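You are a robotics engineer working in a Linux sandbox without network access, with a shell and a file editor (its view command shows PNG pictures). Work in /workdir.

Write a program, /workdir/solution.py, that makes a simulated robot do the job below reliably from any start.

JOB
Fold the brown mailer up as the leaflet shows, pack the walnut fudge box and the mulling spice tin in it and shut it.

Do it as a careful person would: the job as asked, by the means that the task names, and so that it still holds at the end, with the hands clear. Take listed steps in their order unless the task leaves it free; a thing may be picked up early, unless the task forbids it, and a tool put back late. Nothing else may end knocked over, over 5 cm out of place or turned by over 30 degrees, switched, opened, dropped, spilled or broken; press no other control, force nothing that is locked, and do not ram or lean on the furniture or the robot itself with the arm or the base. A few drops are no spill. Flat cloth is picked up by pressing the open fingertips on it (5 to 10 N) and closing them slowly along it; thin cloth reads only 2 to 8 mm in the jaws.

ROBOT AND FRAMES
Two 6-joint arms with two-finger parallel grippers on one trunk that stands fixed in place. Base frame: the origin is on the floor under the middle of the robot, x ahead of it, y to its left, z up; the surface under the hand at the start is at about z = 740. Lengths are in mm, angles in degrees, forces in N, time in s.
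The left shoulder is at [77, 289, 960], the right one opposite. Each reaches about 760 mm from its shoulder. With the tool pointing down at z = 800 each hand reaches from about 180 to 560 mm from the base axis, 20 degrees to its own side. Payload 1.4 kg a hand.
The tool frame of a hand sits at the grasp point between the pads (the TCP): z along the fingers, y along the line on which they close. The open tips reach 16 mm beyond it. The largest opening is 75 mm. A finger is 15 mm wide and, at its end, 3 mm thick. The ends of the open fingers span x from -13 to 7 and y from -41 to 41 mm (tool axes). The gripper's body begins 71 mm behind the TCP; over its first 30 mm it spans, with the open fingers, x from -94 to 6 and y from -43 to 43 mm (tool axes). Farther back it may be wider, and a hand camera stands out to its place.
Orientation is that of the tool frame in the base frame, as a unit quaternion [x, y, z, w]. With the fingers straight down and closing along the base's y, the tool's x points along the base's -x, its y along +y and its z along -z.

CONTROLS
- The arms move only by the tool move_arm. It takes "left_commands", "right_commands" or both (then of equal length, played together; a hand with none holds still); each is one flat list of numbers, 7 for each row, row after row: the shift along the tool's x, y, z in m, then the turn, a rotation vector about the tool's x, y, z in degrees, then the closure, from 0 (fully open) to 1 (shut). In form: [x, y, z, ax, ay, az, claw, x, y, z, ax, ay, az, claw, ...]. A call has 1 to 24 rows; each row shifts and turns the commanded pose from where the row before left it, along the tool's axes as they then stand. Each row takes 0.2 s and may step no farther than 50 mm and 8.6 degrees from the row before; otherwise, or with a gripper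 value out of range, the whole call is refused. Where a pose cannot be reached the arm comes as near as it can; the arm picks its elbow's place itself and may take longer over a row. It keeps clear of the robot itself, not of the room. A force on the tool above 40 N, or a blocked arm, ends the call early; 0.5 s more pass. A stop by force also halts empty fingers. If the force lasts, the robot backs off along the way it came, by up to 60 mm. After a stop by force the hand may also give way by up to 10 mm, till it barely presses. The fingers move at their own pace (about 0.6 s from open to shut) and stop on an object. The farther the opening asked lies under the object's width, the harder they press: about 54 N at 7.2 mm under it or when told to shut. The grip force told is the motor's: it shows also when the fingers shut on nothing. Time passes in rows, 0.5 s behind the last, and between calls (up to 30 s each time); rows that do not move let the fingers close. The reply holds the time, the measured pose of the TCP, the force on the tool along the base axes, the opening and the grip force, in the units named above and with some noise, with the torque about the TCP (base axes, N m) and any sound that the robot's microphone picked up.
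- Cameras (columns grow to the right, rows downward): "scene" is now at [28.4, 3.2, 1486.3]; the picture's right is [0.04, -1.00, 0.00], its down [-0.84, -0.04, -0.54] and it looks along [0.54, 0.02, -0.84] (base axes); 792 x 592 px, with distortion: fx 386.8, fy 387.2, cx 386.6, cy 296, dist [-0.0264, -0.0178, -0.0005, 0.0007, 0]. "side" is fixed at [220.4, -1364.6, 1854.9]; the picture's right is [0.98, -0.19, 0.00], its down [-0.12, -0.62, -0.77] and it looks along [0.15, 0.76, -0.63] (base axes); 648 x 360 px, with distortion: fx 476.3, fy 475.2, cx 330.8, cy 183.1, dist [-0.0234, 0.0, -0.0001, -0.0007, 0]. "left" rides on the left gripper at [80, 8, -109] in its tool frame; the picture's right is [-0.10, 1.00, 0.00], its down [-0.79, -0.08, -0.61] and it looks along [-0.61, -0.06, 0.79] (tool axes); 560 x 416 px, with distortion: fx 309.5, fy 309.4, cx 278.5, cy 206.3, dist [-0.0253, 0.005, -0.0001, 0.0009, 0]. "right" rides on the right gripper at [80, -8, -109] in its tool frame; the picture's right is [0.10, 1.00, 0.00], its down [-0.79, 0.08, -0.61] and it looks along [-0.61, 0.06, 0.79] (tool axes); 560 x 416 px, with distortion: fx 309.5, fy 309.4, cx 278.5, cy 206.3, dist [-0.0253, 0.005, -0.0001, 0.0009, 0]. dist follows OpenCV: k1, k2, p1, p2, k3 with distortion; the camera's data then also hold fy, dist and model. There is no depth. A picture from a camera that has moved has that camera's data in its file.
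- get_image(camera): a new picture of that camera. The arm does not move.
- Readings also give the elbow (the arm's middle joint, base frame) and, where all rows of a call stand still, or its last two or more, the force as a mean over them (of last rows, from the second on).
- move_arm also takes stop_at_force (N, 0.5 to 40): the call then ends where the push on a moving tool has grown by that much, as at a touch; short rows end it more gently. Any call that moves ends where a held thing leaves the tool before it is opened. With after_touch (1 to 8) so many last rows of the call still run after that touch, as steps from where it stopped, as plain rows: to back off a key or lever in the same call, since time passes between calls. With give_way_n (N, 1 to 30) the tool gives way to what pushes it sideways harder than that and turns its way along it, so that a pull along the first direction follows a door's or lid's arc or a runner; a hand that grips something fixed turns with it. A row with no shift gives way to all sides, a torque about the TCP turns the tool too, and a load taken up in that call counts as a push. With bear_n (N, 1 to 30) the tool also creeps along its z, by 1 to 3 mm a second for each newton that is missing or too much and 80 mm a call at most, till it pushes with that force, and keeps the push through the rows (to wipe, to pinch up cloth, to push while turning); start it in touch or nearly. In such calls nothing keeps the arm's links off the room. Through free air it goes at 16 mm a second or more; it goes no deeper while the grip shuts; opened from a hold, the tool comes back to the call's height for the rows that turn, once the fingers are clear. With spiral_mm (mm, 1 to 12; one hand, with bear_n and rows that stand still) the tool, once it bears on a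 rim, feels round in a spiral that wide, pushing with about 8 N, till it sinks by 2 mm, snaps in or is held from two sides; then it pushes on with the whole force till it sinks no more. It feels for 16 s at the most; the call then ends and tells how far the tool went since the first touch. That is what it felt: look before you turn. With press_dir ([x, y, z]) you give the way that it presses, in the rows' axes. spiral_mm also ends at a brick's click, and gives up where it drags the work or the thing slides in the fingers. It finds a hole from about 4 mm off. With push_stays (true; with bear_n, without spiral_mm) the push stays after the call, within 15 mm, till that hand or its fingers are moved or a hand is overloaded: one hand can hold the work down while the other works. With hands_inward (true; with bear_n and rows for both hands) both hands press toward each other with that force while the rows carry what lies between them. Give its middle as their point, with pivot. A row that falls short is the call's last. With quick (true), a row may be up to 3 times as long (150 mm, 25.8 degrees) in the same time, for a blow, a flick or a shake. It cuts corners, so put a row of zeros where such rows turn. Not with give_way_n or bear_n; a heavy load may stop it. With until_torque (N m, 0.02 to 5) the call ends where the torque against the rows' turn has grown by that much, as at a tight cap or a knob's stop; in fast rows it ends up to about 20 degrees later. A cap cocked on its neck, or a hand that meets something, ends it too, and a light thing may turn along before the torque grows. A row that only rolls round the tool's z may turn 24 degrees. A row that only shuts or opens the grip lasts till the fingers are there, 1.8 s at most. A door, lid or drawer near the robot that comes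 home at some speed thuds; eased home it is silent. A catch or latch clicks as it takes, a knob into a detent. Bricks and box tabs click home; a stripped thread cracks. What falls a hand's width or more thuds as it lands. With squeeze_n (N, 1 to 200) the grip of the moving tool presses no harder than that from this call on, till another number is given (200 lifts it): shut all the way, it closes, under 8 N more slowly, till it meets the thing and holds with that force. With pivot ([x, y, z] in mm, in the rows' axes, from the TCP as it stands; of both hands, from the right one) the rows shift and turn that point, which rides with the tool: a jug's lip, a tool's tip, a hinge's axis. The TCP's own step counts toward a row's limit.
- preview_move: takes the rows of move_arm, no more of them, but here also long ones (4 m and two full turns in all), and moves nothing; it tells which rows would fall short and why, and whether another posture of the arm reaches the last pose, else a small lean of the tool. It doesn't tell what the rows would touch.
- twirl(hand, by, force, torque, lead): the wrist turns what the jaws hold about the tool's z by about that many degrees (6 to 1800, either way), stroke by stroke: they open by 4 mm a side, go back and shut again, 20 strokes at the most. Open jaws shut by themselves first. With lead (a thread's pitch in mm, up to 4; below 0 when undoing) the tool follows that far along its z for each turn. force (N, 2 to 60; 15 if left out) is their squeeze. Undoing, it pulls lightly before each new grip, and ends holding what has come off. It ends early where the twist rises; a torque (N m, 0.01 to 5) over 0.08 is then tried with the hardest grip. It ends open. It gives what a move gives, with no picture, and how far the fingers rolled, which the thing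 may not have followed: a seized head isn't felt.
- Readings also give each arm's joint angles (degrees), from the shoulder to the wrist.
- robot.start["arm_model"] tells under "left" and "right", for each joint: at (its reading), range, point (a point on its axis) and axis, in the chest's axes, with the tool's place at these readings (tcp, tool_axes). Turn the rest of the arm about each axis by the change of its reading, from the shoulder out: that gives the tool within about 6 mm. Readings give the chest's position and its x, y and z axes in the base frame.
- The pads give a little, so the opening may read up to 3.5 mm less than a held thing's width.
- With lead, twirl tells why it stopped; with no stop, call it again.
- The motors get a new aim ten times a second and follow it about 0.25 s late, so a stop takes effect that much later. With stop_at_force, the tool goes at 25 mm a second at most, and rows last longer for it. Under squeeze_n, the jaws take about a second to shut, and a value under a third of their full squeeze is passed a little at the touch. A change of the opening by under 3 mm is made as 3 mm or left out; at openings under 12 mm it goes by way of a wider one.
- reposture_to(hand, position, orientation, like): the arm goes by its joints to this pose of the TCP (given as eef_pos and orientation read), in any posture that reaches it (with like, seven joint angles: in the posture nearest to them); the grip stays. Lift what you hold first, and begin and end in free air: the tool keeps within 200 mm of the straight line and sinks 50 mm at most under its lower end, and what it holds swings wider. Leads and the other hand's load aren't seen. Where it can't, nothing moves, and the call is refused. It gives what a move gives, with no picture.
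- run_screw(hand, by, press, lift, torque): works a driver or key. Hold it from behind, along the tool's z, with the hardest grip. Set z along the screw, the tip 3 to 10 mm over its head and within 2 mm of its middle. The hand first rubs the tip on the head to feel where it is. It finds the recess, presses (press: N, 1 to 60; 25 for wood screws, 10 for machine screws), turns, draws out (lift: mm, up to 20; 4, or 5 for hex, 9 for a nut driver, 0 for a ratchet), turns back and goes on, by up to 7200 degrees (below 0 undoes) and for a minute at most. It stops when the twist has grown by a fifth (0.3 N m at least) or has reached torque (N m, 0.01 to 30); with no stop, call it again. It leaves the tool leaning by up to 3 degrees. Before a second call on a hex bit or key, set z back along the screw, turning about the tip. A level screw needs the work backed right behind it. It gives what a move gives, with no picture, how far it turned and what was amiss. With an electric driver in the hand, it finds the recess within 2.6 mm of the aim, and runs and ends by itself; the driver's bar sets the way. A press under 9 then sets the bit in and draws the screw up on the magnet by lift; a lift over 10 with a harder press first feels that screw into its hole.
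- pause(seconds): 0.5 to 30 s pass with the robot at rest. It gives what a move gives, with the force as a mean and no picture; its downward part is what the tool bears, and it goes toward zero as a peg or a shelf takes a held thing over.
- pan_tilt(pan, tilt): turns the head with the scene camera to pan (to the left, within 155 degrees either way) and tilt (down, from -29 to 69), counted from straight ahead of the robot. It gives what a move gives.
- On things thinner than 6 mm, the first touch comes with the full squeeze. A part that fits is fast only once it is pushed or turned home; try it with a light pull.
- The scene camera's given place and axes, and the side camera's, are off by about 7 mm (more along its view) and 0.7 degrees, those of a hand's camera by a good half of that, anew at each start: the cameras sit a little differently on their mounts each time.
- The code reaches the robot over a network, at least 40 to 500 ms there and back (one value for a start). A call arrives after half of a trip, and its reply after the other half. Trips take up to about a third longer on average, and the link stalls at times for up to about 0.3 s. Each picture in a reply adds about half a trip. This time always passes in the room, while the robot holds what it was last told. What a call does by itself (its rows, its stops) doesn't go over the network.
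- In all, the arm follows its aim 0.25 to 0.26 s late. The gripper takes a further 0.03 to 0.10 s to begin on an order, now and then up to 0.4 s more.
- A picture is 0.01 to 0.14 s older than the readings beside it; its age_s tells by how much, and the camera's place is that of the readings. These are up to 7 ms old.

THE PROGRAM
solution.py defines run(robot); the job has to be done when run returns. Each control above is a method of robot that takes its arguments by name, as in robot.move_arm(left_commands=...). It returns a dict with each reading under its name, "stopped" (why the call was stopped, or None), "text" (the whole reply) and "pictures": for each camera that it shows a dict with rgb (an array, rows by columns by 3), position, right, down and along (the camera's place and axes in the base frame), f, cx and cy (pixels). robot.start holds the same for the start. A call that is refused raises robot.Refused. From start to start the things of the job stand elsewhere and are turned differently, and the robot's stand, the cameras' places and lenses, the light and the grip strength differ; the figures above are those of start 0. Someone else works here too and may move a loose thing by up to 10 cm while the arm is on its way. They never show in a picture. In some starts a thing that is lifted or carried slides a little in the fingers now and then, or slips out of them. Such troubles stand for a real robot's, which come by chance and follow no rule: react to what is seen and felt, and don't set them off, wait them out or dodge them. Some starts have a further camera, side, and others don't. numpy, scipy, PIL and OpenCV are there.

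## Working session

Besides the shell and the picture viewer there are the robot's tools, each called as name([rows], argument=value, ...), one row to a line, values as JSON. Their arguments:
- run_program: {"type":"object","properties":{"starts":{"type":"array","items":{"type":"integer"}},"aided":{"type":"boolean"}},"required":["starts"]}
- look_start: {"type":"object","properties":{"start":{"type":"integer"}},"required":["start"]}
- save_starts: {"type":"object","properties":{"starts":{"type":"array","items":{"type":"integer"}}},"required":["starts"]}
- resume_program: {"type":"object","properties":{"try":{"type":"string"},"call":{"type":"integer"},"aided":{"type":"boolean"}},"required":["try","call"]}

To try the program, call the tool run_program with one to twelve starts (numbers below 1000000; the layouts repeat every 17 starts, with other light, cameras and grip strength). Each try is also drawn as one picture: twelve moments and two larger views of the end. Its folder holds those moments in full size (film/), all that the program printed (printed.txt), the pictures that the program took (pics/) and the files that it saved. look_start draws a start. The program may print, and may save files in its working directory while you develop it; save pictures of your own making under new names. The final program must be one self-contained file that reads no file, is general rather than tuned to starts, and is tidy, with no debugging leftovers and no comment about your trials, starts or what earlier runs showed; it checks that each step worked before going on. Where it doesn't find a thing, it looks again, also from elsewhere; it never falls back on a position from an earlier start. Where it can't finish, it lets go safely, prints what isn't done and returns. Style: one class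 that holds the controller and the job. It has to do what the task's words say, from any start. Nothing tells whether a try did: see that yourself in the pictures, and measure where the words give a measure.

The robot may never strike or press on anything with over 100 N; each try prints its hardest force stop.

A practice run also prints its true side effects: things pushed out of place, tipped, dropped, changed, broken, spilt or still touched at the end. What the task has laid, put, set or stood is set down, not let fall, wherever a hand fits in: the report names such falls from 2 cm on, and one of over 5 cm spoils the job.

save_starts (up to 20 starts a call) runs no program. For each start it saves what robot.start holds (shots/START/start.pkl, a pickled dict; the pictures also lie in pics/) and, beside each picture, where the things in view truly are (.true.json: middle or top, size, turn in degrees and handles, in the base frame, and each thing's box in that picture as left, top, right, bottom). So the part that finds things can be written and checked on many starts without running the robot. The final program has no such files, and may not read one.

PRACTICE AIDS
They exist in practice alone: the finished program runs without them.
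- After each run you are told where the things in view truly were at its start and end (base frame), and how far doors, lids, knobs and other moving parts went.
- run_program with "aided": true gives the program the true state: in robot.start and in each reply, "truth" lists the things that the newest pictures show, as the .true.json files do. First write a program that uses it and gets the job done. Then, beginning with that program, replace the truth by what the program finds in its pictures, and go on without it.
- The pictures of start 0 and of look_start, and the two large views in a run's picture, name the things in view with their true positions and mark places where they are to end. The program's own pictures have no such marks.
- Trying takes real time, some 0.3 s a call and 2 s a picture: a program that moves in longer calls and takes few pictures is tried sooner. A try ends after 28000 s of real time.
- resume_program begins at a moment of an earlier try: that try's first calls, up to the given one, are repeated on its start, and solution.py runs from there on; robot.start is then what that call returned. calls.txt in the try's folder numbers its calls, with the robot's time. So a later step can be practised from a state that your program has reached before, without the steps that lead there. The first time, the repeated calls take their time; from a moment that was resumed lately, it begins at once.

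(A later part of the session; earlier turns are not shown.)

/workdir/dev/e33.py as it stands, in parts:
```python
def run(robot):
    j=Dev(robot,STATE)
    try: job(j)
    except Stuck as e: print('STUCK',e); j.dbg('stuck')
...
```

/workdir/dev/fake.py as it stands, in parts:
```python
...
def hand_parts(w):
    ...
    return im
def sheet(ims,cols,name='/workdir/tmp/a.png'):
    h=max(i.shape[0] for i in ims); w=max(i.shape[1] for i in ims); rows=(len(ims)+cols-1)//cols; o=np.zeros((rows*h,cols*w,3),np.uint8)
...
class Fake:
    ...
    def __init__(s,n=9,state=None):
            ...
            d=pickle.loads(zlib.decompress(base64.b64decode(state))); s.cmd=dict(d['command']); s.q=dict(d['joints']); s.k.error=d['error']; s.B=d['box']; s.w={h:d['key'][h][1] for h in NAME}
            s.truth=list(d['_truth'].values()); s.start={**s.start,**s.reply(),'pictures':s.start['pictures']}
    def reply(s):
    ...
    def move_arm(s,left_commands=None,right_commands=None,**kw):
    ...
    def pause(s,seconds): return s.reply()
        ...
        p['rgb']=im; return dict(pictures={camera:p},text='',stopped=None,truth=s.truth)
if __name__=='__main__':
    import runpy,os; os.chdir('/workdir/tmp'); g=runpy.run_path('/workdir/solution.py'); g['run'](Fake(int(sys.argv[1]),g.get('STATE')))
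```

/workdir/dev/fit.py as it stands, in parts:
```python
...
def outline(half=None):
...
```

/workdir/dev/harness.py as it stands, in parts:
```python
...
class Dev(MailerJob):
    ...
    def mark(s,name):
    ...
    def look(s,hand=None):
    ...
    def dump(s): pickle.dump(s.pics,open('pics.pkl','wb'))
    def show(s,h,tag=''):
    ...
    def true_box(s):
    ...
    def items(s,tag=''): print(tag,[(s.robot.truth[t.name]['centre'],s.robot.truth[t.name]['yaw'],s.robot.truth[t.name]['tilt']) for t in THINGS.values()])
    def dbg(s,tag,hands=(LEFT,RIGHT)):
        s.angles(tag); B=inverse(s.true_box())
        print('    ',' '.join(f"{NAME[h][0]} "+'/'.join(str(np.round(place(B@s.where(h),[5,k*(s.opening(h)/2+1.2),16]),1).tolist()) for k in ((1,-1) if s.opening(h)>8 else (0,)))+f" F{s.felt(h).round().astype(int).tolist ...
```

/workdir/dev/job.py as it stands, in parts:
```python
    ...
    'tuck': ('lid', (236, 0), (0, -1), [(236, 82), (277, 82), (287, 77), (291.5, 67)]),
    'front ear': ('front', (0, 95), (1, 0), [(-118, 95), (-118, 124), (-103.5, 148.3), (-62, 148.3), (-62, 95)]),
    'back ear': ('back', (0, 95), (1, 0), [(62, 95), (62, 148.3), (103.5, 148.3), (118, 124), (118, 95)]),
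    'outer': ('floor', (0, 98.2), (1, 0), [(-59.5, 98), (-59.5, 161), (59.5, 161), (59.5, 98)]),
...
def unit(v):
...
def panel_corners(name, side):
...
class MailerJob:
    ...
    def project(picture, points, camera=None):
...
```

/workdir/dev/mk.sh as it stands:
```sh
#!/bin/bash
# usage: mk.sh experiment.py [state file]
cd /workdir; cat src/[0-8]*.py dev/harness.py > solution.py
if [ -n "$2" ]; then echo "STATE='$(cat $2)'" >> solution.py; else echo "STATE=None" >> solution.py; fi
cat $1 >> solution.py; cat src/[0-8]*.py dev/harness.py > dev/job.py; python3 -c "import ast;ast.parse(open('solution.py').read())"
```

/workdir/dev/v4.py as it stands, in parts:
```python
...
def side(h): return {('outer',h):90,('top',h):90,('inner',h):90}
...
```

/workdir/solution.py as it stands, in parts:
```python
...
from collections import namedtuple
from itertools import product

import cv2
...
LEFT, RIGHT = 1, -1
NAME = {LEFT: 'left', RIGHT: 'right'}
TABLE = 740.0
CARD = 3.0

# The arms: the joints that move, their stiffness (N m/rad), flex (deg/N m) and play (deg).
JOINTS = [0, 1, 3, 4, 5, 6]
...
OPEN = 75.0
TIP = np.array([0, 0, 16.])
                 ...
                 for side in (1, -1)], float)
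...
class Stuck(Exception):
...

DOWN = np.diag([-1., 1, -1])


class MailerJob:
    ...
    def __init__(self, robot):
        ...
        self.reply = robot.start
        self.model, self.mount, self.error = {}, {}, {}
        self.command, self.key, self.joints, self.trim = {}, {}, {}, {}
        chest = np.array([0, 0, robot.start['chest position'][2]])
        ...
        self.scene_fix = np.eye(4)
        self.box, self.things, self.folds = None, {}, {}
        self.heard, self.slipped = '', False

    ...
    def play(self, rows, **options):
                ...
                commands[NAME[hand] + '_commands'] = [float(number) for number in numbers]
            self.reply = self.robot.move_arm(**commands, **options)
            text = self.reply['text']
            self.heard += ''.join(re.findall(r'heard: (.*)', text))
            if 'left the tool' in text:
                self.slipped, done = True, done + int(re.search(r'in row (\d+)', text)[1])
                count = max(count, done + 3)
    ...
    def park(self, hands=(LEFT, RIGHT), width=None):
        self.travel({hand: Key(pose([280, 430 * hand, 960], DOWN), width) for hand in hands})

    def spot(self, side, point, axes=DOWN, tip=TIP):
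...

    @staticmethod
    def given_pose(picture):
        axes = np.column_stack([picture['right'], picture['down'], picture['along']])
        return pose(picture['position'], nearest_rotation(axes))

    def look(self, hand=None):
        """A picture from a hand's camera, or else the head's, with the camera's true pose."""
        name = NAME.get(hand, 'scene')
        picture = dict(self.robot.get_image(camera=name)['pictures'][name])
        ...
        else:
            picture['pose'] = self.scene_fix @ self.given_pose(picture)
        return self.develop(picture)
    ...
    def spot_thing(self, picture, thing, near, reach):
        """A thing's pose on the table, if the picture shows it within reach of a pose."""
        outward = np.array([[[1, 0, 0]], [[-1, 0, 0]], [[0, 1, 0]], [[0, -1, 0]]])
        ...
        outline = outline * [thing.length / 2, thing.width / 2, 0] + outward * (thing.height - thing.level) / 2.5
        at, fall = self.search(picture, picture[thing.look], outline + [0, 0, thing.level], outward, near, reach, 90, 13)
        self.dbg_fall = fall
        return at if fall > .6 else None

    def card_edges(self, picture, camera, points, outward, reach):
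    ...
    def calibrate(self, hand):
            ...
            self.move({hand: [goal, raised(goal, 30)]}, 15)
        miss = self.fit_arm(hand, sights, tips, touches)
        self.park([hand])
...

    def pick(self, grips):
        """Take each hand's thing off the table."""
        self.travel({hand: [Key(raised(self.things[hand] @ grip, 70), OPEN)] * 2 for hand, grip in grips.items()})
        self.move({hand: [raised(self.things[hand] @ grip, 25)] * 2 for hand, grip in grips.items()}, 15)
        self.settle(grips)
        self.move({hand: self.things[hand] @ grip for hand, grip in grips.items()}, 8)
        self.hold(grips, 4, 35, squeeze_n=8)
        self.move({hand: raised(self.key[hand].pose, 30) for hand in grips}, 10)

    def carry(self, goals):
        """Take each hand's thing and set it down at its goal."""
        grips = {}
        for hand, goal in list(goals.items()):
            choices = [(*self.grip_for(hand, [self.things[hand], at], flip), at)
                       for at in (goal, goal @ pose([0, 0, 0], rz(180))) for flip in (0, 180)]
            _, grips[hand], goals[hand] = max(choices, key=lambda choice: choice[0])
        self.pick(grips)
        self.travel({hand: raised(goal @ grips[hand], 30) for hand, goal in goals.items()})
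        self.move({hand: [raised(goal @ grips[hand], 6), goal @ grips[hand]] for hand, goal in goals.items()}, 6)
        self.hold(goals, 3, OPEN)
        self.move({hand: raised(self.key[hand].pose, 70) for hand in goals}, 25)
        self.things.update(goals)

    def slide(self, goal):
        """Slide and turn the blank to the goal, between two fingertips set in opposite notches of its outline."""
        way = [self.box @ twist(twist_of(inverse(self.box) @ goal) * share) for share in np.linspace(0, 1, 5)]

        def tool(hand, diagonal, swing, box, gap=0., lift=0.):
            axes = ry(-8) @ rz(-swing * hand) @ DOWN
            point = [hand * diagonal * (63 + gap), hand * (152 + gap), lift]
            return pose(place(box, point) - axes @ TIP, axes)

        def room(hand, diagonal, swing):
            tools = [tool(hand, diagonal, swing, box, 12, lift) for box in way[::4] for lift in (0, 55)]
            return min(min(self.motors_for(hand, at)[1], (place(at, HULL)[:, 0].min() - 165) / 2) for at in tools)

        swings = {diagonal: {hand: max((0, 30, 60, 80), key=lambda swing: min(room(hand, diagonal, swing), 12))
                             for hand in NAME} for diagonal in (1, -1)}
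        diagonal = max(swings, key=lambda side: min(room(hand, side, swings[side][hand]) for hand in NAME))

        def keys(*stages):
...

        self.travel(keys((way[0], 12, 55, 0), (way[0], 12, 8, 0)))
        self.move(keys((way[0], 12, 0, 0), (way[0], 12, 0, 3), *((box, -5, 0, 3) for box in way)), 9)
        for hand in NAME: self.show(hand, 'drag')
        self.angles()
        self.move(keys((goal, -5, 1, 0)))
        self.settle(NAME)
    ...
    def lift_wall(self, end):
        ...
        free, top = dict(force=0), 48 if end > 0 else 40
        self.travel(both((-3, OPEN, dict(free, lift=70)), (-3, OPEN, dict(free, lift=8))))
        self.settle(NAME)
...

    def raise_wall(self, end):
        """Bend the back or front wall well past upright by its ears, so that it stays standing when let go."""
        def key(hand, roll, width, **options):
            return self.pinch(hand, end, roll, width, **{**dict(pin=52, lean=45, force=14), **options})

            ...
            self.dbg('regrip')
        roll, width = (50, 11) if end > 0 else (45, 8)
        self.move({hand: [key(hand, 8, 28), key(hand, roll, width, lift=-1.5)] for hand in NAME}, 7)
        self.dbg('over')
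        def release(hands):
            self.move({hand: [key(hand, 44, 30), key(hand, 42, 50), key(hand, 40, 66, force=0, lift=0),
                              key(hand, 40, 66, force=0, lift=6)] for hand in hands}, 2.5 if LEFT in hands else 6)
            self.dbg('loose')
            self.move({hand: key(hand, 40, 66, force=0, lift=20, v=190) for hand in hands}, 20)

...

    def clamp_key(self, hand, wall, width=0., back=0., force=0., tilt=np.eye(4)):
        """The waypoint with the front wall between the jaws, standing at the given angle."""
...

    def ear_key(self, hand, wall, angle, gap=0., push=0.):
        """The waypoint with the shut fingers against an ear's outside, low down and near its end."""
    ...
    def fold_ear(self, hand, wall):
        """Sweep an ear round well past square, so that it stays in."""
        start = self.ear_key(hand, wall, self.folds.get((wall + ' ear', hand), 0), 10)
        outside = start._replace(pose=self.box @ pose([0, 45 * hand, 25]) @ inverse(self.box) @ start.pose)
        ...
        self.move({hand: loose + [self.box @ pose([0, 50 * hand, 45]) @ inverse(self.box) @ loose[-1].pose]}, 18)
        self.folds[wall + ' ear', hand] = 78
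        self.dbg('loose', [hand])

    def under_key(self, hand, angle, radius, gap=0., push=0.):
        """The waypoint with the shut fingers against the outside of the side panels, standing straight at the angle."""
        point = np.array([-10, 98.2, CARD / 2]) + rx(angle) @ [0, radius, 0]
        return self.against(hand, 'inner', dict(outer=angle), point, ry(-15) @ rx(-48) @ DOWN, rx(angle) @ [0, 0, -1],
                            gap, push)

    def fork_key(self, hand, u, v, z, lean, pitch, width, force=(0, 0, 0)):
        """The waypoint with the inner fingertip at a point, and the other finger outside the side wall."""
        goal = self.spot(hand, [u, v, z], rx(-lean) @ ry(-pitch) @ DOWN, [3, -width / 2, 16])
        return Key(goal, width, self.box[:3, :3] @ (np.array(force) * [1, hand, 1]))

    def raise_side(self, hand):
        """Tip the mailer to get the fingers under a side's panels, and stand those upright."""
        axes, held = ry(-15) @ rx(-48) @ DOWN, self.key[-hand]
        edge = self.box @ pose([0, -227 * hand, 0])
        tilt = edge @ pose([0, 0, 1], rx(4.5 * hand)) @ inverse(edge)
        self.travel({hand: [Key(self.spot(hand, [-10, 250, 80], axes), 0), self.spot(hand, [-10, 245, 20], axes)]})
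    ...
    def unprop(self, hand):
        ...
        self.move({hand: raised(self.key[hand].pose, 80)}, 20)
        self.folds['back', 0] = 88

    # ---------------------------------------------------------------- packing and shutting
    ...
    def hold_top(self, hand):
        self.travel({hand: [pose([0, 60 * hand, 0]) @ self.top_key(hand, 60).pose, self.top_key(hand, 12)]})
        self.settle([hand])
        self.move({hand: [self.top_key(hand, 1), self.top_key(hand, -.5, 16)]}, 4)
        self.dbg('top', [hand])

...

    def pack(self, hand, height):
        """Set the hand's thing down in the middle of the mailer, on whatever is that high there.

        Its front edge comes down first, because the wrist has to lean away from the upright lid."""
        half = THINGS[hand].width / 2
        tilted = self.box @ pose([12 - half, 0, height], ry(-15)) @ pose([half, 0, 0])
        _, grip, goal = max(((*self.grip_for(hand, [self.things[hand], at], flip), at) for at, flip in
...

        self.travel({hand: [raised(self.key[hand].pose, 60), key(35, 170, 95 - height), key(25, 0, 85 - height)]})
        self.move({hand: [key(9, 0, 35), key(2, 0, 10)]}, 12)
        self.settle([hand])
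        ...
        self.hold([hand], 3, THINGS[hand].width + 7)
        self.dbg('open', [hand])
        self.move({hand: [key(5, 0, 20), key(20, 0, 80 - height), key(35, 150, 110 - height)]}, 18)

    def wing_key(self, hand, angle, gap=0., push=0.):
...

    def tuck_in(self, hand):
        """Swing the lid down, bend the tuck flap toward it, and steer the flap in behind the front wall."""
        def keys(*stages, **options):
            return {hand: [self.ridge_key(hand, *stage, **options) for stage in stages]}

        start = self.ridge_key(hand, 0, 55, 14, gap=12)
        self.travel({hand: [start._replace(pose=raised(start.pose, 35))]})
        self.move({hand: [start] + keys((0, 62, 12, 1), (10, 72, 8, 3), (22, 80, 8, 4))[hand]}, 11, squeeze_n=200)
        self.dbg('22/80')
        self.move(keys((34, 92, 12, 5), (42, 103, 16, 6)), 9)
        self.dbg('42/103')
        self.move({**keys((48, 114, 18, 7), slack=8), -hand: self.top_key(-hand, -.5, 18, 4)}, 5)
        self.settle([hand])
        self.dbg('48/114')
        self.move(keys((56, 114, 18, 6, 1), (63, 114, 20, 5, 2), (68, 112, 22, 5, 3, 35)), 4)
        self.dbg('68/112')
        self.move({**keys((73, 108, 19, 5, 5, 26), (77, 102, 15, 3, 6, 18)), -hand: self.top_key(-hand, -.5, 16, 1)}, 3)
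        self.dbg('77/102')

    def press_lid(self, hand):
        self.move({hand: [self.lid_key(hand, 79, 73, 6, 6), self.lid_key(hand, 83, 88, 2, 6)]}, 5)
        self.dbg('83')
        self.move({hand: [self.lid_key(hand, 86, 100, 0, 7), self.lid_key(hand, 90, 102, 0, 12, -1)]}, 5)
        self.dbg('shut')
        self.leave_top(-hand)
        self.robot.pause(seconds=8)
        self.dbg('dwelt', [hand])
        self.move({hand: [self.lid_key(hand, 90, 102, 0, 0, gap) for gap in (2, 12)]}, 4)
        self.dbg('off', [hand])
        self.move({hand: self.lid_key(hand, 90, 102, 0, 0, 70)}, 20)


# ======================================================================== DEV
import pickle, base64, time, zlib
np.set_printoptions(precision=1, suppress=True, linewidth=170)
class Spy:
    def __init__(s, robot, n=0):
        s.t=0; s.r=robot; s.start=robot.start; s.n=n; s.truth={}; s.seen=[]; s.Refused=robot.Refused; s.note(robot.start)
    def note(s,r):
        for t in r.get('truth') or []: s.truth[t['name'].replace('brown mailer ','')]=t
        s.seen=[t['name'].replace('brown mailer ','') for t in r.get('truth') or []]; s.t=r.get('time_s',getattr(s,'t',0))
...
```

```bash
cd /workdir; cat > dev/ed.py <<'EOF'
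"""helpers for edits: sub(path, old, new, ...), cut(path, from, to, new), add(path, text); failures are reported, not fatal"""
import os; os.chdir('/workdir')
def P(p): return p if '/' in p else [f'src/{f}' for f in os.listdir('src') if f.startswith(p)][0]
def sub(path, *pairs):
    path=P(path); s=open(path).read()
    for a,b in zip(pairs[::2],pairs[1::2]):
        if s.count(a)!=1: print('!! NO MATCH',s.count(a),path,repr(a[:90])); continue
        s=s.replace(a,b)
    open(path,'w').write(s)
def cut(path,a,b,new):
    path=P(path); s=open(path).read()
    try: i=s.index(a); k=s.index(b,i+1) if b else len(s)
    except ValueError: print('!! NO CUT',path,repr(a[:60]),b); return
    open(path,'w').write(s[:i]+new+s[k:])
def add(path,text): open(P(path),'a').write(text)
EOF
cat > dev/patch1.py <<'EOF'
from ed import *
sub('1',
"""        self.box, self.things, self.folds = None, {}, {}
""","""        self.box = self.bench = self.home = on_table(370, 0)
        self.folds = dict.fromkeys(panel_frames({}), 0.)
        self.things, self.held, self.doubted = {}, {}, set()
""",
"        self.model, self.mount, self.error = {}, {}, {}\n","        self.model, self.mount, self.error, self.miss = {}, {}, {}, dict.fromkeys(NAME, np.inf)\n",
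"""            self.reply = self.robot.move_arm(**commands, **options)
""","""            try:
                self.reply = self.robot.move_arm(**commands, **options)
            except self.robot.Refused as refusal:
                self.reply = {**self.reply, 'stopped': str(refusal), 'text': ''}
""",
"""        self.travel({hand: Key(pose([280, 430 * hand, 960], DOWN), width) for hand in hands})
""","""        goals = {hand: pose([280, 430 * hand, 960], DOWN) for hand in hands}
        ways = {hand: Key(goal, width) for hand, goal in goals.items() if not np.allclose(goal, self.key[hand].pose, atol=.05)}
        if ways:
            self.travel(ways)
""")
sub('0',
"""DOWN = np.diag([-1., 1, -1])
""","""def apart(a, b):
    \"\"\"How far two poses on the table differ, at 150 mm from their middles.\"\"\"
    offset = twist_of(inverse(a) @ b)
    return np.linalg.norm(offset[:2]) + 150 * abs(np.radians(offset[5]))


def side_folds(side, outer, top, inner):
    return {('outer', side): outer, ('top', side): top, ('inner', side): inner}


DOWN = np.diag([-1., 1, -1])
""","from itertools import product\n","from contextlib import suppress\nfrom functools import partial\nfrom itertools import product\n","CARD = 3.0\n","CARD = 3.0\nTRIES = 5\n")
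sub('2',
"self.scene_fix @ self.given_pose(picture)","self.given_pose(picture) @ self.scene_fix",
"""        at, fall = self.search(picture, picture[thing.look], outline + [0, 0, thing.level], outward, near, reach, 90, 13)
        self.dbg_fall = fall
        return at if fall > .6 else None
""","""        return self.search(picture, picture[thing.look], outline + [0, 0, thing.level], outward, near, reach, 90, 13)
""",
"""A thing's pose on the table, if the picture shows it within reach of a pose.""","""A thing's likeliest pose within reach of a given one, and how clearly it shows there, up to 1.""")
add('2','''
    def peek(self, hand, target, distance=330):
        """A picture of a point from a hand's camera, taken from above and from the hand's own side."""
        for swing, lean in product((80, 55, 30, 0), (12, 0, -15)):
            axes = rz(-swing * hand) @ ry(-lean) @ DOWN
            camera = target - axes @ ry(14) @ self.mount[hand][:3, 2] * distance
            goal = pose(camera - axes @ self.mount[hand][:3, 3], axes)
            if place(goal, HULL)[:, 0].min() > 190 and self.reaches(hand, [goal], 4):
                self.travel({hand: [Key(goal, OPEN)] * 2})
                break
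        picture = self.look(hand)
        self.park([hand])
        return picture

    def views(self, target):
        """Pictures of a point, from the head first, and then from each hand in turn."""
        yield self.look()
        for hand in sorted(NAME, key=lambda hand: -hand * target[1]):
            yield self.peek(hand, target)

    def find_blank(self):
        """Find the flat blank, and use it to correct the pose of the head's camera."""
        for pan, tilt in (8, 60), (-20, 55), (30, 55):
            self.reply = self.robot.pan_tilt(pan=pan, tilt=tilt)
            picture = self.look()
            self.box = self.spot_mailer(picture, on_table(380, 0), 240, 75)
            camera, _, count = self.sight_blank(picture, (8, 5, 3, 3))
            if count > 200:
                self.scene_fix = inverse(self.given_pose(picture)) @ self.box @ camera
                self.bench = on_table(np.clip(380, self.box[0, 3] - 90, self.box[0, 3] + 75), 0)
                return
        raise Stuck('the blank is not in sight')

    def survey(self, *scans, views=None):
        """Find the mailer anew. Each scan lists changes to its folds, the expected one first; take over the one seen."""
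        for scan in scans:
            self.folds.update(scan[0])
        for picture in views or self.views(self.box[:3, 3]):
            before = self.box, dict(self.folds)
            for _ in range(3):
                self.box, fitted, share = self.fit_mailer(picture, self.spot_mailer(picture, self.box, 125, 35))
                folds = dict(self.folds)
                for scan in scans:
                    self.folds.update(self.best_folds(picture, scan))
                if folds == self.folds:
                    break
            self.dbg_survey(picture, fitted, share)
            if share > .5:
                if 30 < self.folds['back', 0] < 80:
                    self.folds['back', 0] = fitted['back', 0] - 1
                return
            self.box, self.folds = before
        raise Stuck('the mailer is not in sight')

    def approach(self, ways):
        """Bring the hands near the mailer, and make sure that it has not been moved meanwhile."""
        self.travel(ways)
        picture = self.look()
        there, _, share = self.fit_mailer(picture, self.spot_mailer(picture, self.box, 125, 35), (4, 2))
        if apart(there, self.box) > 12 and share > max(.3, self.fit_mailer(picture, self.box, (2,))[2] + .1):
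            raise Stuck('the mailer has been moved')

    def find_thing(self, hand):
        """Find a hand's thing on the table, with the head's camera or else with that hand's."""
        for target in None, (400, 350), (400, 520), (520, 300), (300, 250):
            picture = self.peek(hand, np.array([target[0], target[1] * hand, TABLE])) if target else self.look()
            at, clear = self.spot_thing(picture, THINGS[hand], on_table(410, 370 * hand), 260)
            self.dbg_thing(hand, at, clear)
            if clear > .62:
                self.things[hand] = at
                return
        raise Stuck(f'the {THINGS[hand].name} is not in sight')
''')
cut('3',"        miss = self.fit_arm(hand, sights, tips, touches)",None,'''        self.miss[hand] = self.fit_arm(hand, sights, tips, touches)
        self.dbg_note(f'cal {NAME[hand]} sights {len(sights)} tips {len(tips)} touches {len(touches)} miss {self.miss[hand]:.1f} {self.error[hand][:11]}')

    def calibrated(self, hand):
        """Whether the arm's errors explain what it saw and felt, with the blank lying still all the while."""
        before = self.box
        self.survey()
        if self.miss[hand] < 2.5 and apart(before, self.box) < 4:
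            self.home = pose([*np.mean([error[6:8] for error in self.error.values()], 0) / 2, 0]) @ on_table(400, 0)
            return True
        self.error[hand], self.miss[hand] = TYPICAL.copy(), np.inf
        self.key[hand] = self.key[hand]._replace(pose=self.true_pose(hand, self.joints[hand]))
        return False
''')
cut('4',"    def pick(self, grips):","    def slide(self, goal):",'''    def pick(self, grips):
        """Take each hand's thing off the table, after a last look at it from that hand."""
        def above(hand, height, back=0):
            return raised(self.things[hand] @ grips[hand] @ pose([back, 0, 0]), height)

        self.travel({hand: [Key(above(hand, 75, 20), OPEN), above(hand, 45, 20), above(hand, 45, 20)] for hand in grips})
        for hand in grips:
            at, clear = self.spot_thing(self.look(hand), THINGS[hand], self.things[hand], 45)
            self.dbg_thing(hand, at, clear)
            if clear > .35 and apart(at, self.things[hand]) < 45:
                self.things[hand] = at
            elif hand not in self.doubted:
                self.doubted.add(hand)
                raise Stuck(f'the {THINGS[hand].name} is not where it was')
            self.doubted.discard(hand)
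        self.move({hand: [above(hand, 22)] * 2 for hand in grips}, 15)
        self.settle(grips)
        self.move({hand: above(hand, 0) for hand in grips}, 8)
        self.hold(grips, 4, 35, squeeze_n=10)
        self.held = {hand: above(hand, 0) for hand in grips}
        self.move({hand: above(hand, 18) for hand in grips}, 9)
        self.check_held()

    def holds(self, hand):
        return abs(self.opening(hand) - THINGS[hand].width + 1) < 5

    def check_held(self):
        for hand in self.held:
            if not self.holds(hand):
                raise Stuck(f'the {THINGS[hand].name} is not in the jaws')

    def set_down(self, goals):
        """Lower the held things to the given poses of the tools, and let go of them."""
        self.move({hand: [raised(goal, 6), goal] for hand, goal in goals.items()}, 6)
        self.hold(goals, 3, OPEN)
        self.held = {}
        self.move({hand: raised(goal, 70) for hand, goal in goals.items()}, 25)

    def in_the_way(self):
        """The hands whose things lie where the hands have to work."""
        hands = []
        for hand, thing in THINGS.items():
            self.find_thing(hand)
            corners = place(self.things[hand], grid([-.5, .5], [-.5, .5], [0]) * [thing.length, thing.width, 0])
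            hands += [hand] * int((corners[:, 1] * hand).min() < 315)
        return hands

    def clear_way(self):
        """Set the things that lie in the way farther aside."""
        blank = place(self.box, silhouette(np.array([0, 0, 1000.]), {}, 20)[1])
        grips, goals = {}, {}
        for hand in self.in_the_way():
            aside = max(385, (blank[np.abs(blank[:, 0] - 360) < 85, 1] * hand).max() + 55)
            choices = [(*self.grip_for(hand, [self.things[hand], at], flip), at)
                       for at in (on_table(360, aside * hand, yaw) for yaw in (0, 180)) for flip in (0, 180)]
            _, grips[hand], goal = max(choices, key=lambda choice: choice[0])
            goals[hand] = goal @ grips[hand]
        if grips:
            self.pick(grips)
            self.travel({hand: raised(goal, 18) for hand, goal in goals.items()})
            self.held = goals
            self.check_held()
            self.set_down(goals)

    def lies_square(self):
        self.survey()
        offset = twist_of(inverse(self.bench) @ self.box)
        return np.abs(offset[:2]).max() < 15 and abs(offset[5]) < 4

''')
sub('4',
'''    def slide(self, goal):
        """Slide and turn the blank to the goal, between two fingertips set in opposite notches of its outline."""
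        way = [self.box @ twist(twist_of(inverse(self.box) @ goal) * share) for share in np.linspace(0, 1, 5)]
''','''    def slide(self):
        """Slide and turn the blank square before the robot, between two fingertips in opposite notches of its outline."""
        if self.lies_square():
            return
        offset = twist_of(inverse(self.box) @ self.bench)
        way = [self.box @ twist(offset * share / max(1, abs(offset[5]) / 25)) for share in np.linspace(0, 1, 5)]
        goal = way[-1]
''',
"        self.travel(keys((way[0], 12, 55, 0), (way[0], 12, 8, 0)))","        self.approach(keys((way[0], 12, 55, 0), (way[0], 12, 8, 0)))",
"""        for hand in NAME: self.show(hand, 'drag')
        self.angles()
""","""        self.dbg('slid')
""")
sub('5',
"        self.travel(both((-3, OPEN, dict(free, lift=70)), (-3, OPEN, dict(free, lift=8))))","        self.approach(both((-3, OPEN, dict(free, lift=70)), (-3, OPEN, dict(free, lift=8))))",
"key(hand, 40, 66, force=0, lift=6)]","key(hand, 40, 66, force=0, lift=7, pin=pin)]",
"key(hand, 40, 66, force=0, lift=20, v=190)","key(hand, 40, 66, force=0, lift=20, v=190, pin=pin)",
"        roll, width = (50, 11) if end > 0 else (45, 8)\n","        roll, width, pin = (50, 11, 50) if end > 0 else (45, 8, 42)\n",
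"    def raise_wall(self, end):","    def raise_wall(self, wall):","""        def key(hand, roll, width, **options):
            return self.pinch(hand, end,""","""        end = 1 if wall == 'back' else -1

        def key(hand, roll, width, **options):
            return self.pinch(hand, end,""")
add('5','''
    def wall_stands(self, wall):
        angles = [65, *range(0, 91, 10)] if wall == 'back' else [81, *range(0, 60, 10), *range(60, 100, 3)]
        self.survey([{(wall, 0): angle} for angle in angles])
        if wall == 'back':
            return self.folds[wall, 0] > 50
        self.folds[wall, 0] += 5 * (self.folds[wall, 0] > 30)
        return self.folds[wall, 0] > 79
''')
cut('6',"    def clamp_key(","    def ear_key(",'''    def clamp_key(self, hand, width=0., back=0., force=0.):
        """The waypoint with the front wall between the jaws."""
        lean, height = (52, 42) if min(self.folds['outer', side] for side in NAME) > 80 else (35, 22)
        tilt = ry(min(self.folds['front', 0] + 1, 89) - 90)
        point = [-59, 45, CARD / 2] + tilt @ [0, 0, height + back]
        return Key(self.spot(hand, point, tilt @ rx(-lean) @ rz(-90) @ DOWN), width, (0, 0, force))

    def steady(self, hand):
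        """Take the front wall in the jaws, slide the mailer by it to where both arms work best, and hold it down."""
        self.approach({hand: [self.clamp_key(hand, 34, 110), self.clamp_key(hand, 34, 55)]})
        self.move({hand: self.clamp_key(hand, 34)}, 15)
        self.settle([hand])
        self.move({hand: [self.clamp_key(hand, 20, .3), self.clamp_key(hand, 10)]}, squeeze_n=30)
        self.hold([hand], 2, 0)
        if apart(self.box, self.home) > 14:
            start, self.box = self.clamp_key(hand).pose, self.home
            self.move({hand: [raised(start, 2), raised(self.clamp_key(hand).pose, 2)]}, 12)
            self.settle([hand])
        self.move({hand: self.clamp_key(hand, force=10)})
        box, _, share = self.fit_mailer(self.look(), self.box, (4, 2.5, 2))
        self.dbg_note(f'steady w={self.opening(hand)} share {share:.2f} shift {twist_of(inverse(self.box) @ box)[[0, 1, 5]]} {self.dbg_off(box)}')
        if share > .35:
            self.box = box

    def let_go(self, hand):
        self.move({hand: self.key[hand].pose})
        self.hold([hand], 2, 35)
        clear = raised(self.key[hand].pose, 70)
        self.move({hand: [clear, pose([0, 130 * hand, 30]) @ clear]}, 25)

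''')
sub('6',
"self.folds.get((wall + ' ear', hand), 0), 10)","0, 10)",
"""        self.folds[wall + ' ear', hand] = 78
        self.dbg('loose', [hand])
""","""        self.dbg('loose', [hand])

    def fold_ears(self, hand):
        self.steady(-hand)
        for wall in 'back', 'front':
            if self.folds[wall + ' ear', hand] < 70:
                self.fold_ear(hand, wall)
        self.park([hand])
        self.let_go(-hand)

    def ears_in(self, side):
        ears = [(wall + ' ear', side) for wall in ('back', 'front')]
        self.survey(*([{ear: angle} for angle in (88, 0, 25, 50)] for ear in ears))
        return all(self.folds[ear] > 70 for ear in ears)
""",
"""        self.folds['back', 0] = 88
""","""
    def fold_side(self, hand):
        \"\"\"Stand a side wall up and lock it; till one is locked, the other hand has to keep the back wall upright.\"\"\"
        self.steady(-hand)
        self.raise_side(hand)
        self.bend_side(hand)
        if self.folds['outer', -hand] < 80:
            self.let_go(-hand)
            self.prop_back(-hand)
            self.lock_side(hand)
            self.unprop(-hand)
        else:
            self.lock_side(hand)
            self.let_go(-hand)

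    def side_locked(self, side):
        loose = {key: self.folds[key] for key in (('front', 0), ('back', 0))}
        self.survey([{**side_folds(side, 90, 90, 90), ('front', 0): 89, ('back', 0): 89}]
                    + [{**side_folds(side, *angles), **loose} for angles in ((52, 50, 50), (45, 10, 10), (0, 0, 0))])
        return self.folds['outer', side] > 80
""")
sub('7',
"        self.travel({hand: [pose([0, 60 * hand, 0]) @ self.top_key(hand, 60).pose, self.top_key(hand, 12)]})",
"        self.approach({hand: [pose([0, 60 * hand, 0]) @ self.top_key(hand, 60).pose, self.top_key(hand, 12)]})",
"self.top_key(hand, -.5, 16)]}, 4)\n        self.dbg('top'","self.top_key(hand, -.5, 22)]}, 4)\n        self.dbg('top'",
"""    def pack(self, hand, height):
        \"\"\"Set the hand's thing down in the middle of the mailer, on whatever is that high there.
""","""    @staticmethod
    def shelf(hand):
        \"\"\"The height at which a hand's thing lies in the mailer: the left one on the floor, the right one on top of it.\"\"\"
        return CARD + (THINGS[LEFT].height if hand == RIGHT else 0)

    def pack(self, hand):
        \"\"\"Set the hand's thing down in the middle of the mailer.
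""",
"""        half = THINGS[hand].width / 2
""","""        self.find_thing(hand)
        half, height = THINGS[hand].width / 2, self.shelf(hand)
""",
"""        self.travel({hand: [raised(self.key[hand].pose, 60), key(35, 170, 95 - height), key(25, 0, 85 - height)]})
""","""        self.approach({hand: [raised(self.key[hand].pose, 15), key(35, 230, 45 - height)]})
        self.check_held()
        self.travel({hand: [key(33, 175, 88 - height), key(25, 0, 85 - height)]})
        self.check_held()
""",
"""        self.dbg('open', [hand])
        self.move({hand: [key(5, 0, 20), key(20, 0, 80 - height), key(35, 150, 110 - height)]}, 18)
""","""        self.held = {}
        self.move({hand: [key(5, 0, 20), key(20, 0, 80 - height), key(35, 150, 110 - height)]}, 18)

    def packed(self, hand):
        self.survey()
        at, clear = self.spot_thing(self.look(), THINGS[hand], raised(self.box, self.shelf(hand)), 45)
        self.dbg_thing(hand, at, clear)
        return clear > .4
""",
"""        self.dbg('loose', [hand])

    def tuck_clamp""","""        self.dbg('loose', [hand])

    def fold_flaps(self, hand):
        \"\"\"Fold the wing on the hand's side, and before it the tuck flap if that is still straight.\"\"\"
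        self.steady(-hand)
        if self.folds['tuck', 0] < 30 and hand == LEFT:
            self.crease_tuck(hand)
        if self.folds['wing', hand] < 75:
            self.fold_wing(hand)
        self.park([hand])
        self.let_go(-hand)

    def flaps_in(self, side):
        self.survey([{('wing', side): angle} for angle in (95, -10, 20, 45, 65)],
                    [{('tuck', 0): angle} for angle in (50, 0, 20, 35, 65)])
        return self.folds['wing', side] > 75 and self.folds['tuck', 0] > 30

    def tuck_clamp""")
cut('7',"    def tuck_in(self, hand):",None,'''    def tuck_in(self, hand):
        """Swing the lid down, bend the tuck flap toward it, and steer the flap in behind the front wall."""
        def keys(*stages, pull, **options):
            hold = holding._replace(force=self.box[:3, :3] @ [-pull, 0, 22])
            return {hand: [self.ridge_key(hand, *stage, **options) for stage in stages], -hand: hold}

        def follow():
            self.box = pose((place(self.where(-hand), TIP) - anchor) * [1, 0, 0]) @ box

        holding, box, anchor = self.key[-hand], self.box, place(self.where(-hand), TIP)
        start = self.ridge_key(hand, 0, 55, 14, gap=12)
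        self.travel({hand: [start._replace(pose=raised(start.pose, 35))]})
        self.move({hand: start}, 11, squeeze_n=200)
        self.move(keys((0, 62, 12, 1), (10, 72, 8, 3), (22, 80, 8, 4), pull=1), 11)
        self.dbg('22/80')
        self.move(keys((34, 92, 12, 5), (42, 103, 16, 6), pull=4), 9)
        self.dbg('42/103')
        follow()
        self.move(keys((48, 114, 18, 7), pull=6, slack=8), 5)
        self.settle([hand])
        self.dbg('48/114')
        follow()
        self.move(keys((56, 114, 18, 6, 1), (63, 114, 20, 5, 2), (68, 112, 22, 5, 3, 35), pull=4), 4)
        self.dbg('68/112')
        follow()
        self.move(keys((73, 108, 19, 5, 5, 26), (77, 102, 15, 3, 6, 18), pull=1), 3)
        self.dbg('77/102')
        follow()

    def shut(self):
        self.hold_top(RIGHT)
        self.tuck_in(LEFT)
        self.move({LEFT: [self.lid_key(LEFT, 79, 73, 6, 6), self.lid_key(LEFT, 83, 88, 2, 6)]}, 5)
        self.dbg('83')
        self.move({LEFT: [self.lid_key(LEFT, 86, 100, 0, 7), self.lid_key(LEFT, 90, 102, 0, 12, -1)]}, 5)
        self.dbg('shut')
        self.leave_top(RIGHT)
        self.robot.pause(seconds=8)
        self.move({LEFT: [self.lid_key(LEFT, 90, 102, 0, 0, gap) for gap in (2, 12)]}, 4)
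        self.dbg('off', [LEFT])
        self.move({LEFT: self.lid_key(LEFT, 90, 102, 0, 0, 70)}, 20)

    def is_shut(self):
        """Seen from the head, a half open lid hides within the mailer's outline; so look from the side too."""
        lids = [{('lid', 0): 90, ('tuck', 0): 90}] + [{('lid', 0): lid, ('tuck', 0): 50} for lid in range(0, 61, 10)]
        lids += [{('lid', 0): lid, ('tuck', 0): 105} for lid in (70, 78)]
        self.survey(lids)
        box = self.box
        self.survey(lids, views=(self.peek(hand, place(box, [0, 0, 80])) for hand in NAME))
        self.box = box
        return self.folds['lid', 0] > 85
''')
open('src/8_job.py','w').write('''
    # ---------------------------------------------------------------- the job

    def withdraw(self):
        """Put down what the hands carry, let go of the card, and draw the hands clear."""
        def draw_back(hand):
            self.rebase(hand)
            start = self.key[hand].pose
            if start[2, 3] < TABLE + 210:
                self.hold([hand], 3, min(OPEN, self.opening(hand) + 20))
                self.move({hand: raised(start @ pose([0, 0, -45]), 10)}, 12)
                self.move({hand: raised(self.key[hand].pose, 50)}, 20)

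        def put_back(hand, goal):
            start = self.key[hand].pose
            self.travel({hand: [raised(start, max(0, TABLE + 110 - start[2, 3])), raised(goal, 40)]})
            self.set_down({hand: goal})

        moves = [partial(put_back, hand, goal) for hand, goal in self.held.items() if self.holds(hand)]
        for move in moves + [partial(draw_back, hand) for hand in NAME] + [partial(self.park, [hand]) for hand in NAME]:
            with suppress(Stuck):
                move()
        self.held = {}

    def steps(self):
        """The job's steps, each with what does it and what tells that it is done."""
        def step(name, action, check, *arguments):
            return name, partial(action, *arguments), partial(check, *arguments)

        return [
            *(step(f'measure the {NAME[hand]} arm', self.calibrate, self.calibrated, hand) for hand in NAME),
            step('clear the way', self.clear_way, lambda: not self.in_the_way()),
            step('lay the blank square', self.slide, self.lies_square),
            *(step(f'raise the {wall} wall', self.raise_wall, self.wall_stands, wall) for wall in ('back', 'front')),
            *(step(f'fold the {NAME[hand]} ears in', self.fold_ears, self.ears_in, hand) for hand in NAME),
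            *(step(f'lock the {NAME[hand]} side wall', self.fold_side, self.side_locked, hand) for hand in (RIGHT, LEFT)),
            *(step(f'pack the {THINGS[hand].name}', self.pack, self.packed, hand) for hand in NAME),
            *(step(f'fold the {NAME[hand]} wing', self.fold_flaps, self.flaps_in, hand) for hand in NAME),
            step('shut the lid', self.shut, self.is_shut)]

    def attempt(self, name, action, check):
        """Do a step, and do it again till it is seen to be done."""
        for _ in range(TRIES):
            try:
                action()
                self.park()
            except Stuck as reason:
                print(f'{name}: {reason}')
                self.withdraw()
            if check():
                return
        raise Stuck(f'it did not work in {TRIES} tries')

    def run(self):
        steps = self.steps()
        try:
            self.park()
            self.find_blank()
            while steps:
                self.attempt(*steps[0])
                steps.pop(0)
            print('The mailer is folded, packed and shut.')
        except Stuck as reason:
            self.withdraw()
            print(f"Stopped, because {reason}. Not done: {', '.join(step[0] for step in steps)}.")
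''')
add('dev/harness.py','''    def dbg_note(s,t): print('  ',t)
    def has_truth(s): return 'brown mailer' in s.robot.truth
    def dbg_off(s,box):
        if not s.has_truth(): return ''
        T=s.true_box()
        if not hasattr(s,'world'): s.world=pose((box[:3,3]-T[:3,3]))
        return 'off'+str(twist_of(inverse(s.world@T)@box)[[0,1,5]])
    def dbg_survey(s,p,fitted,share):
        f=' '.join(f"{''.join(w[0] for w in k[0].split()) if ' ' in k[0] else k[0]}{' LR'[k[1]].strip()}={v:.0f}" for k,v in s.folds.items() if abs(v)>=1 and k[0] not in('top','inner'))
        print(f'   survey share {share:.2f} {s.dbg_off(s.box)} {f} fit-back {fitted["back",0]:.0f}')
        if s.has_truth(): s.angles('true')
    def dbg_thing(s,h,at,clear):
        t=s.robot.truth.get(THINGS[h].name); e=''
        if t and hasattr(s,'world'): e=twist_of(inverse(s.world@on_table(*t['centre'][:2],t['yaw']))@at)[[0,1,5]]; e[2]=(e[2]+90)%180-90; e=f"off{e} z{t['centre'][2]} tilt{t['tilt']}"
        print(f'   thing {NAME[h]} {at[:2,3]} clear {clear:.2f} {e}')
    def attempt(s,name,action,check):
        print('##',name); t=s.robot.t; s.tries=0
        def act():
            s.tries+=1
            if s.tries>s.most: raise SystemExit
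            action()
        MailerJob.attempt(s,name,act,check); s.done+=1; s.log.append(f"{s.done}:{s.tries}"); s.mark(str(s.done))
    def go(s,last=99,most=3):
        s.most=most
        try:
            if not hasattr(s,'done'): s.done=0; s.log=[]; s.park(); s.find_blank(); print('blank',s.box[:2,3],twist_of(s.scene_fix),s.dbg_off(s.box))
            for step in s.steps()[s.done:last]: s.attempt(*step)
        except Stuck as e: print('STUCK',e)
        except SystemExit: print('GAVE UP')
        except Exception: import traceback; print(traceback.format_exc()[-900:])
        s.dump(); print('LOG',' '.join(s.log),'t',s.robot.t)
''')
sub('dev/harness.py',"""        s.angles(tag); B=inverse(s.true_box())""","""        if s.has_truth(): s.angles(tag)
        else: print(s.robot.n,tag,end='')
        B=inverse(getattr(s,'world',np.eye(4))@s.true_box() if s.has_truth() else s.box)""")
open('dev/full.py','w').write('''def run(robot):
    Dev(robot,STATE).go()
''')
EOF
cd dev; python3 patch1.py; cd ..; dev/mk.sh dev/full.py; python3 -m pyflakes solution.py 2>&1 | head
```

```text
python3.13: No module named pyflakes
```

```bash
cd /workdir; cat > dev/dry.py <<'EOF'
"""dry run of the whole flow on a fake robot whose world follows the plan: python3 dry.py N [first step] [-v]"""
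from fake import *
import io,contextlib
def side(h): return side_folds(h,90,90,90)
AFTER={5:{('back',0):66},6:{('front',0):85},7:{('back ear',1):88,('front ear',1):88},8:{('back ear',-1):88,('front ear',-1):88,('back',0):60},9:{**side(-1),('back',0):89,('front',0):89},10:side(1),13:{('tuck',0):50,('wing',1):94},14:{('wing',-1):94},15:{('lid',0):90,('tuck',0):90}}
class World(Fake):
    def __init__(s,n):
        Fake.__init__(s,n); s.folds={}; T={t['name']:t for t in s.truth}; s.things={h:on_table(*T[t.name]['centre'][:2],T[t.name]['yaw']) for h,t in THINGS.items()}; s.start.pop('truth'); s.truth=None; s.low=1e9
    def pan_tilt(s,pan,tilt): return s.reply()
    def get_image(s,camera):
        p=dict(s.start['pictures'][camera]); h={'left':1,'right':-1}.get(camera)
        if h:
            C=s.k.true_pose(h,s.q[h])@s.k.mount[h]; p.update(position=C[:3,3],right=C[:3,0],down=C[:3,1],along=C[:3,2])
        C=s.k.given_pose(p); im=np.zeros_like(p['rgb']); im[:]=(150,155,135); faces=[]
        for k,F in panel_frames(s.folds).items():
            o=panel_corners(*k)
            for z in (0,3) if F[2,2]<.99 else (3,): faces.append((place(s.B@F,np.c_[o,o[:,0]*0+z]),np.array([205,165,110])*(.45+.55*abs(F[:3,2]@unit([.2,.3,.9]))),0))
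        for hh,t in THINGS.items(): faces.append((place(s.things[hh],np.array([[-1,-1,1],[-1,1,1],[1,1,1],[1,-1,1]])*[t.length/2,t.width/2,t.level]),(200,200,185) if hh>0 else (170,30,30),-30*(s.folds.get(('lid',0),0)<45)))
        for o,col,b in sorted(faces,key=lambda f:-np.linalg.norm(f[0].mean(0)-C[:3,3])-f[2]):
            o=np.vstack([a+(b-a)*np.linspace(0,1,8)[:,None] for a,b in zip(o,np.roll(o,-1,0))])
            cv2.fillPoly(im,[(s.k.project(p,o,C).clip(-3e3,3e3)*16).astype(np.int32)],tuple(int(c) for c in col),cv2.LINE_AA,4)
        if h:
            for n,pt in hand_parts(s.w[h])[:10]: cv2.fillConvexPoly(im,cv2.convexHull((s.k.project(p,pt,s.k.mount[h])*16).astype(np.int32)),(50,50,50),cv2.LINE_AA,4)
        p['rgb']=im; s.last=im; return dict(pictures={camera:p},text='',stopped=None)
class Dry(Dev):
    def holds(s,hand): return True
    def grips(s,hand): return True
    def opening(s,hand): return 55 if s.done in(4,5) else Dev.opening(s,hand)
    done=-1
    def dbg(s,*a): pass
    def mark(s,name): print('  t',round(W.t),'cpu',round(time.process_time()))
    def calibrate(s,hand):
        if '-c' in sys.argv: return Dev.calibrate(s,hand)
        s.miss[hand]=1
    def set_down(s,goals):
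        Dev.set_down(s,goals)
        for h,g in goals.items(): W.things[h]=on_table(g[0,3],g[1,3])
    def look(s,hand=None):
        if s.done in(6,7,8,9) and s.key[1].width+s.key[-1].width==0 or s.done in (6,): W.B=s.box
        return MailerJob.look(s,hand)
    def attempt(s,name,action,check):
        def act():
            action(); W.B=s.box if s.done>2 else W.B; W.folds.update(AFTER.get(s.done+1,{}))
            if s.done+1 in(11,12): h=1 if s.done==10 else -1; W.things[h]=s.box@pose([12,0,s.shelf(h)],rz(90))
        Dev.attempt(s,name,act,check)
if __name__=='__main__':
    import os; os.chdir('/workdir/tmp')
    for n in eval(sys.argv[1]) if ',' in sys.argv[1] or '(' in sys.argv[1] else [int(sys.argv[1])]:
        W=World(n); j=Dry(W); out=io.StringIO()
        with contextlib.redirect_stdout(sys.stdout if '-v' in sys.argv else out):
            j.park(); j.find_blank(); j.done=0; j.log=[]; j.go()
        L=out.getvalue().split('\n'); print(n,*[l for l in L if l and not l.startswith(('  ','##'))],'sim',round(W.t),sep=' | ')
EOF
cd dev; time python3 dry.py 4 -v
```

```text
## measure the left arm
   survey share 0.99   fit-back 1
  t 4 cpu 4
## measure the right arm
   survey share 0.99   fit-back 1
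  t 5 cpu 5
## clear the way
   thing left [327. 279.] clear 0.87 
   thing right [ 345. -347.] clear 1.00 
   thing left [328. 282.] clear 0.96 
   thing right [ 344. -349.] clear 1.00 
   thing left [356. 382.] clear 0.87 
   thing right [ 359. -383.] clear 1.00 
  t 27 cpu 6
## lay the blank square
   survey share 0.99   fit-back 1
   survey share 0.99   fit-back 2
  t 43 cpu 9
## raise the back wall
   survey share 0.99  back=65 fit-back 66
  t 76 cpu 11
## raise the front wall
   survey share 0.96  front=87 back=65 fit-back 65
  t 122 cpu 14
## fold the left ears in
   steady w=0.0 share 0.96 shift [-2.   0.1  0.3] 
   survey share 0.97  front=92 back=64 feL=88 beL=88 fit-back 67
  t 169 cpu 16
## fold the right ears in
   steady w=0.0 share 0.97 shift [ 0.  0. -0.] 
   survey share 0.97  front=92 back=66 feL=88 feR=88 beL=88 beR=88 fit-back 61
  t 213 cpu 18
## lock the right side wall
   steady w=0.0 share 0.93 shift [-1.8  0.1  0.3] 
   survey share 0.96  front=89 back=89 feL=88 feR=88 beL=88 beR=88 outerR=90 fit-back 91
  t 287 cpu 20
## lock the left side wall
   steady w=0.0 share 0.96 shift [-0.  0. -0.] 
   survey share 0.97  front=89 back=89 feL=88 feR=88 beL=88 beR=88 outerL=90 outerR=90 fit-back 90
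  t 344 cpu 22
## pack the walnut fudge box
   thing left [356. 382.] clear 0.87 
   thing left [359. 385.] clear 0.96 
   survey share 0.97  front=89 back=89 feL=88 feR=88 beL=88 beR=88 outerL=90 outerR=90 fit-back 90
   thing left [401.4   0.8] clear 0.97 
  t 372 cpu 23
## pack the mulling spice tin
   thing right [ 359. -383.] clear 1.00 
   thing right [ 359. -385.] clear 1.00 
   survey share 0.97  front=89 back=89 feL=88 feR=88 beL=88 beR=88 outerL=90 outerR=90 fit-back 90
   thing right [401.5   1. ] clear 0.99 
  t 401 cpu 25
## fold the left wing
   steady w=0.0 share 0.97 shift [-13.5   1.    2.1] 
   survey share 0.93  front=89 back=89 tuck=50 feL=88 feR=88 beL=88 beR=88 outerL=90 outerR=90 wingL=95 fit-back 90
  t 458 cpu 27
## fold the right wing
   steady w=0.0 share 0.94 shift [-15.3   1.2   2.3] 
   survey share 0.90  front=89 back=89 tuck=50 feL=88 feR=88 beL=88 beR=88 outerL=90 outerR=90 wingL=95 wingR=95 fit-back 89
  t 494 cpu 29
## shut the lid
   survey share 0.95  front=89 back=89 lid=90 tuck=90 feL=88 feR=88 beL=88 beR=88 outerL=90 outerR=90 wingL=95 wingR=95 fit-back 87
   survey share 0.70  front=89 back=89 lid=90 tuck=90 feL=88 feR=88 beL=88 beR=88 outerL=90 outerR=90 wingL=95 wingR=95 fit-back 88
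  t 538 cpu 31
LOG 1:1 2:1 3:1 4:1 5:1 6:1 7:1 8:1 9:1 10:1 11:1 12:1 13:1 14:1 15:1 t 537.6
4 | sim | 538
real	0m31.302s
user	0m30.710s
sys	0m0.532s
```

```bash
cd /workdir/dev; export OMP_NUM_THREADS=1 OPENBLAS_NUM_THREADS=1; (python3 dry.py "range(0,17,2)" > ../tmp/d1.txt 2>&1 &) ; python3 dry.py "range(1,17,2)" > ../tmp/d2.txt 2>&1; sleep 35; cat ../tmp/d1.txt ../tmp/d2.txt | sed 's/ [0-9]*:1//g' | cut -c1-400
```

```text
0 | LOG t 530.7 | sim | 531
2 | LOG t 533.9 | sim | 534
4 | LOG t 537.6 | sim | 538
6 | LOG t 530.3 | sim | 530
8 | LOG t 537.1 | sim | 537
10 | LOG 4:2 t 542.6 | sim | 543
12 | LOG t 542.2 | sim | 542
14 | LOG t 530.6 | sim | 531
16 | LOG t 528.2 | sim | 528
1 | LOG t 535.3 | sim | 535
3 | LOG t 527.4 | sim | 527
5 | LOG t 531.4 | sim | 531
7 | LOG t 530.0 | sim | 530
9 | LOG t 534.5 | sim | 534
11 | LOG 4:2 t 551.8 | sim | 552
13 | LOG t 534.2 | sim | 534
15 | LOG t 537.5 | sim | 537
```

```bash
cd /workdir; dev/mk.sh dev/full.py
```

```text
(no output)
```

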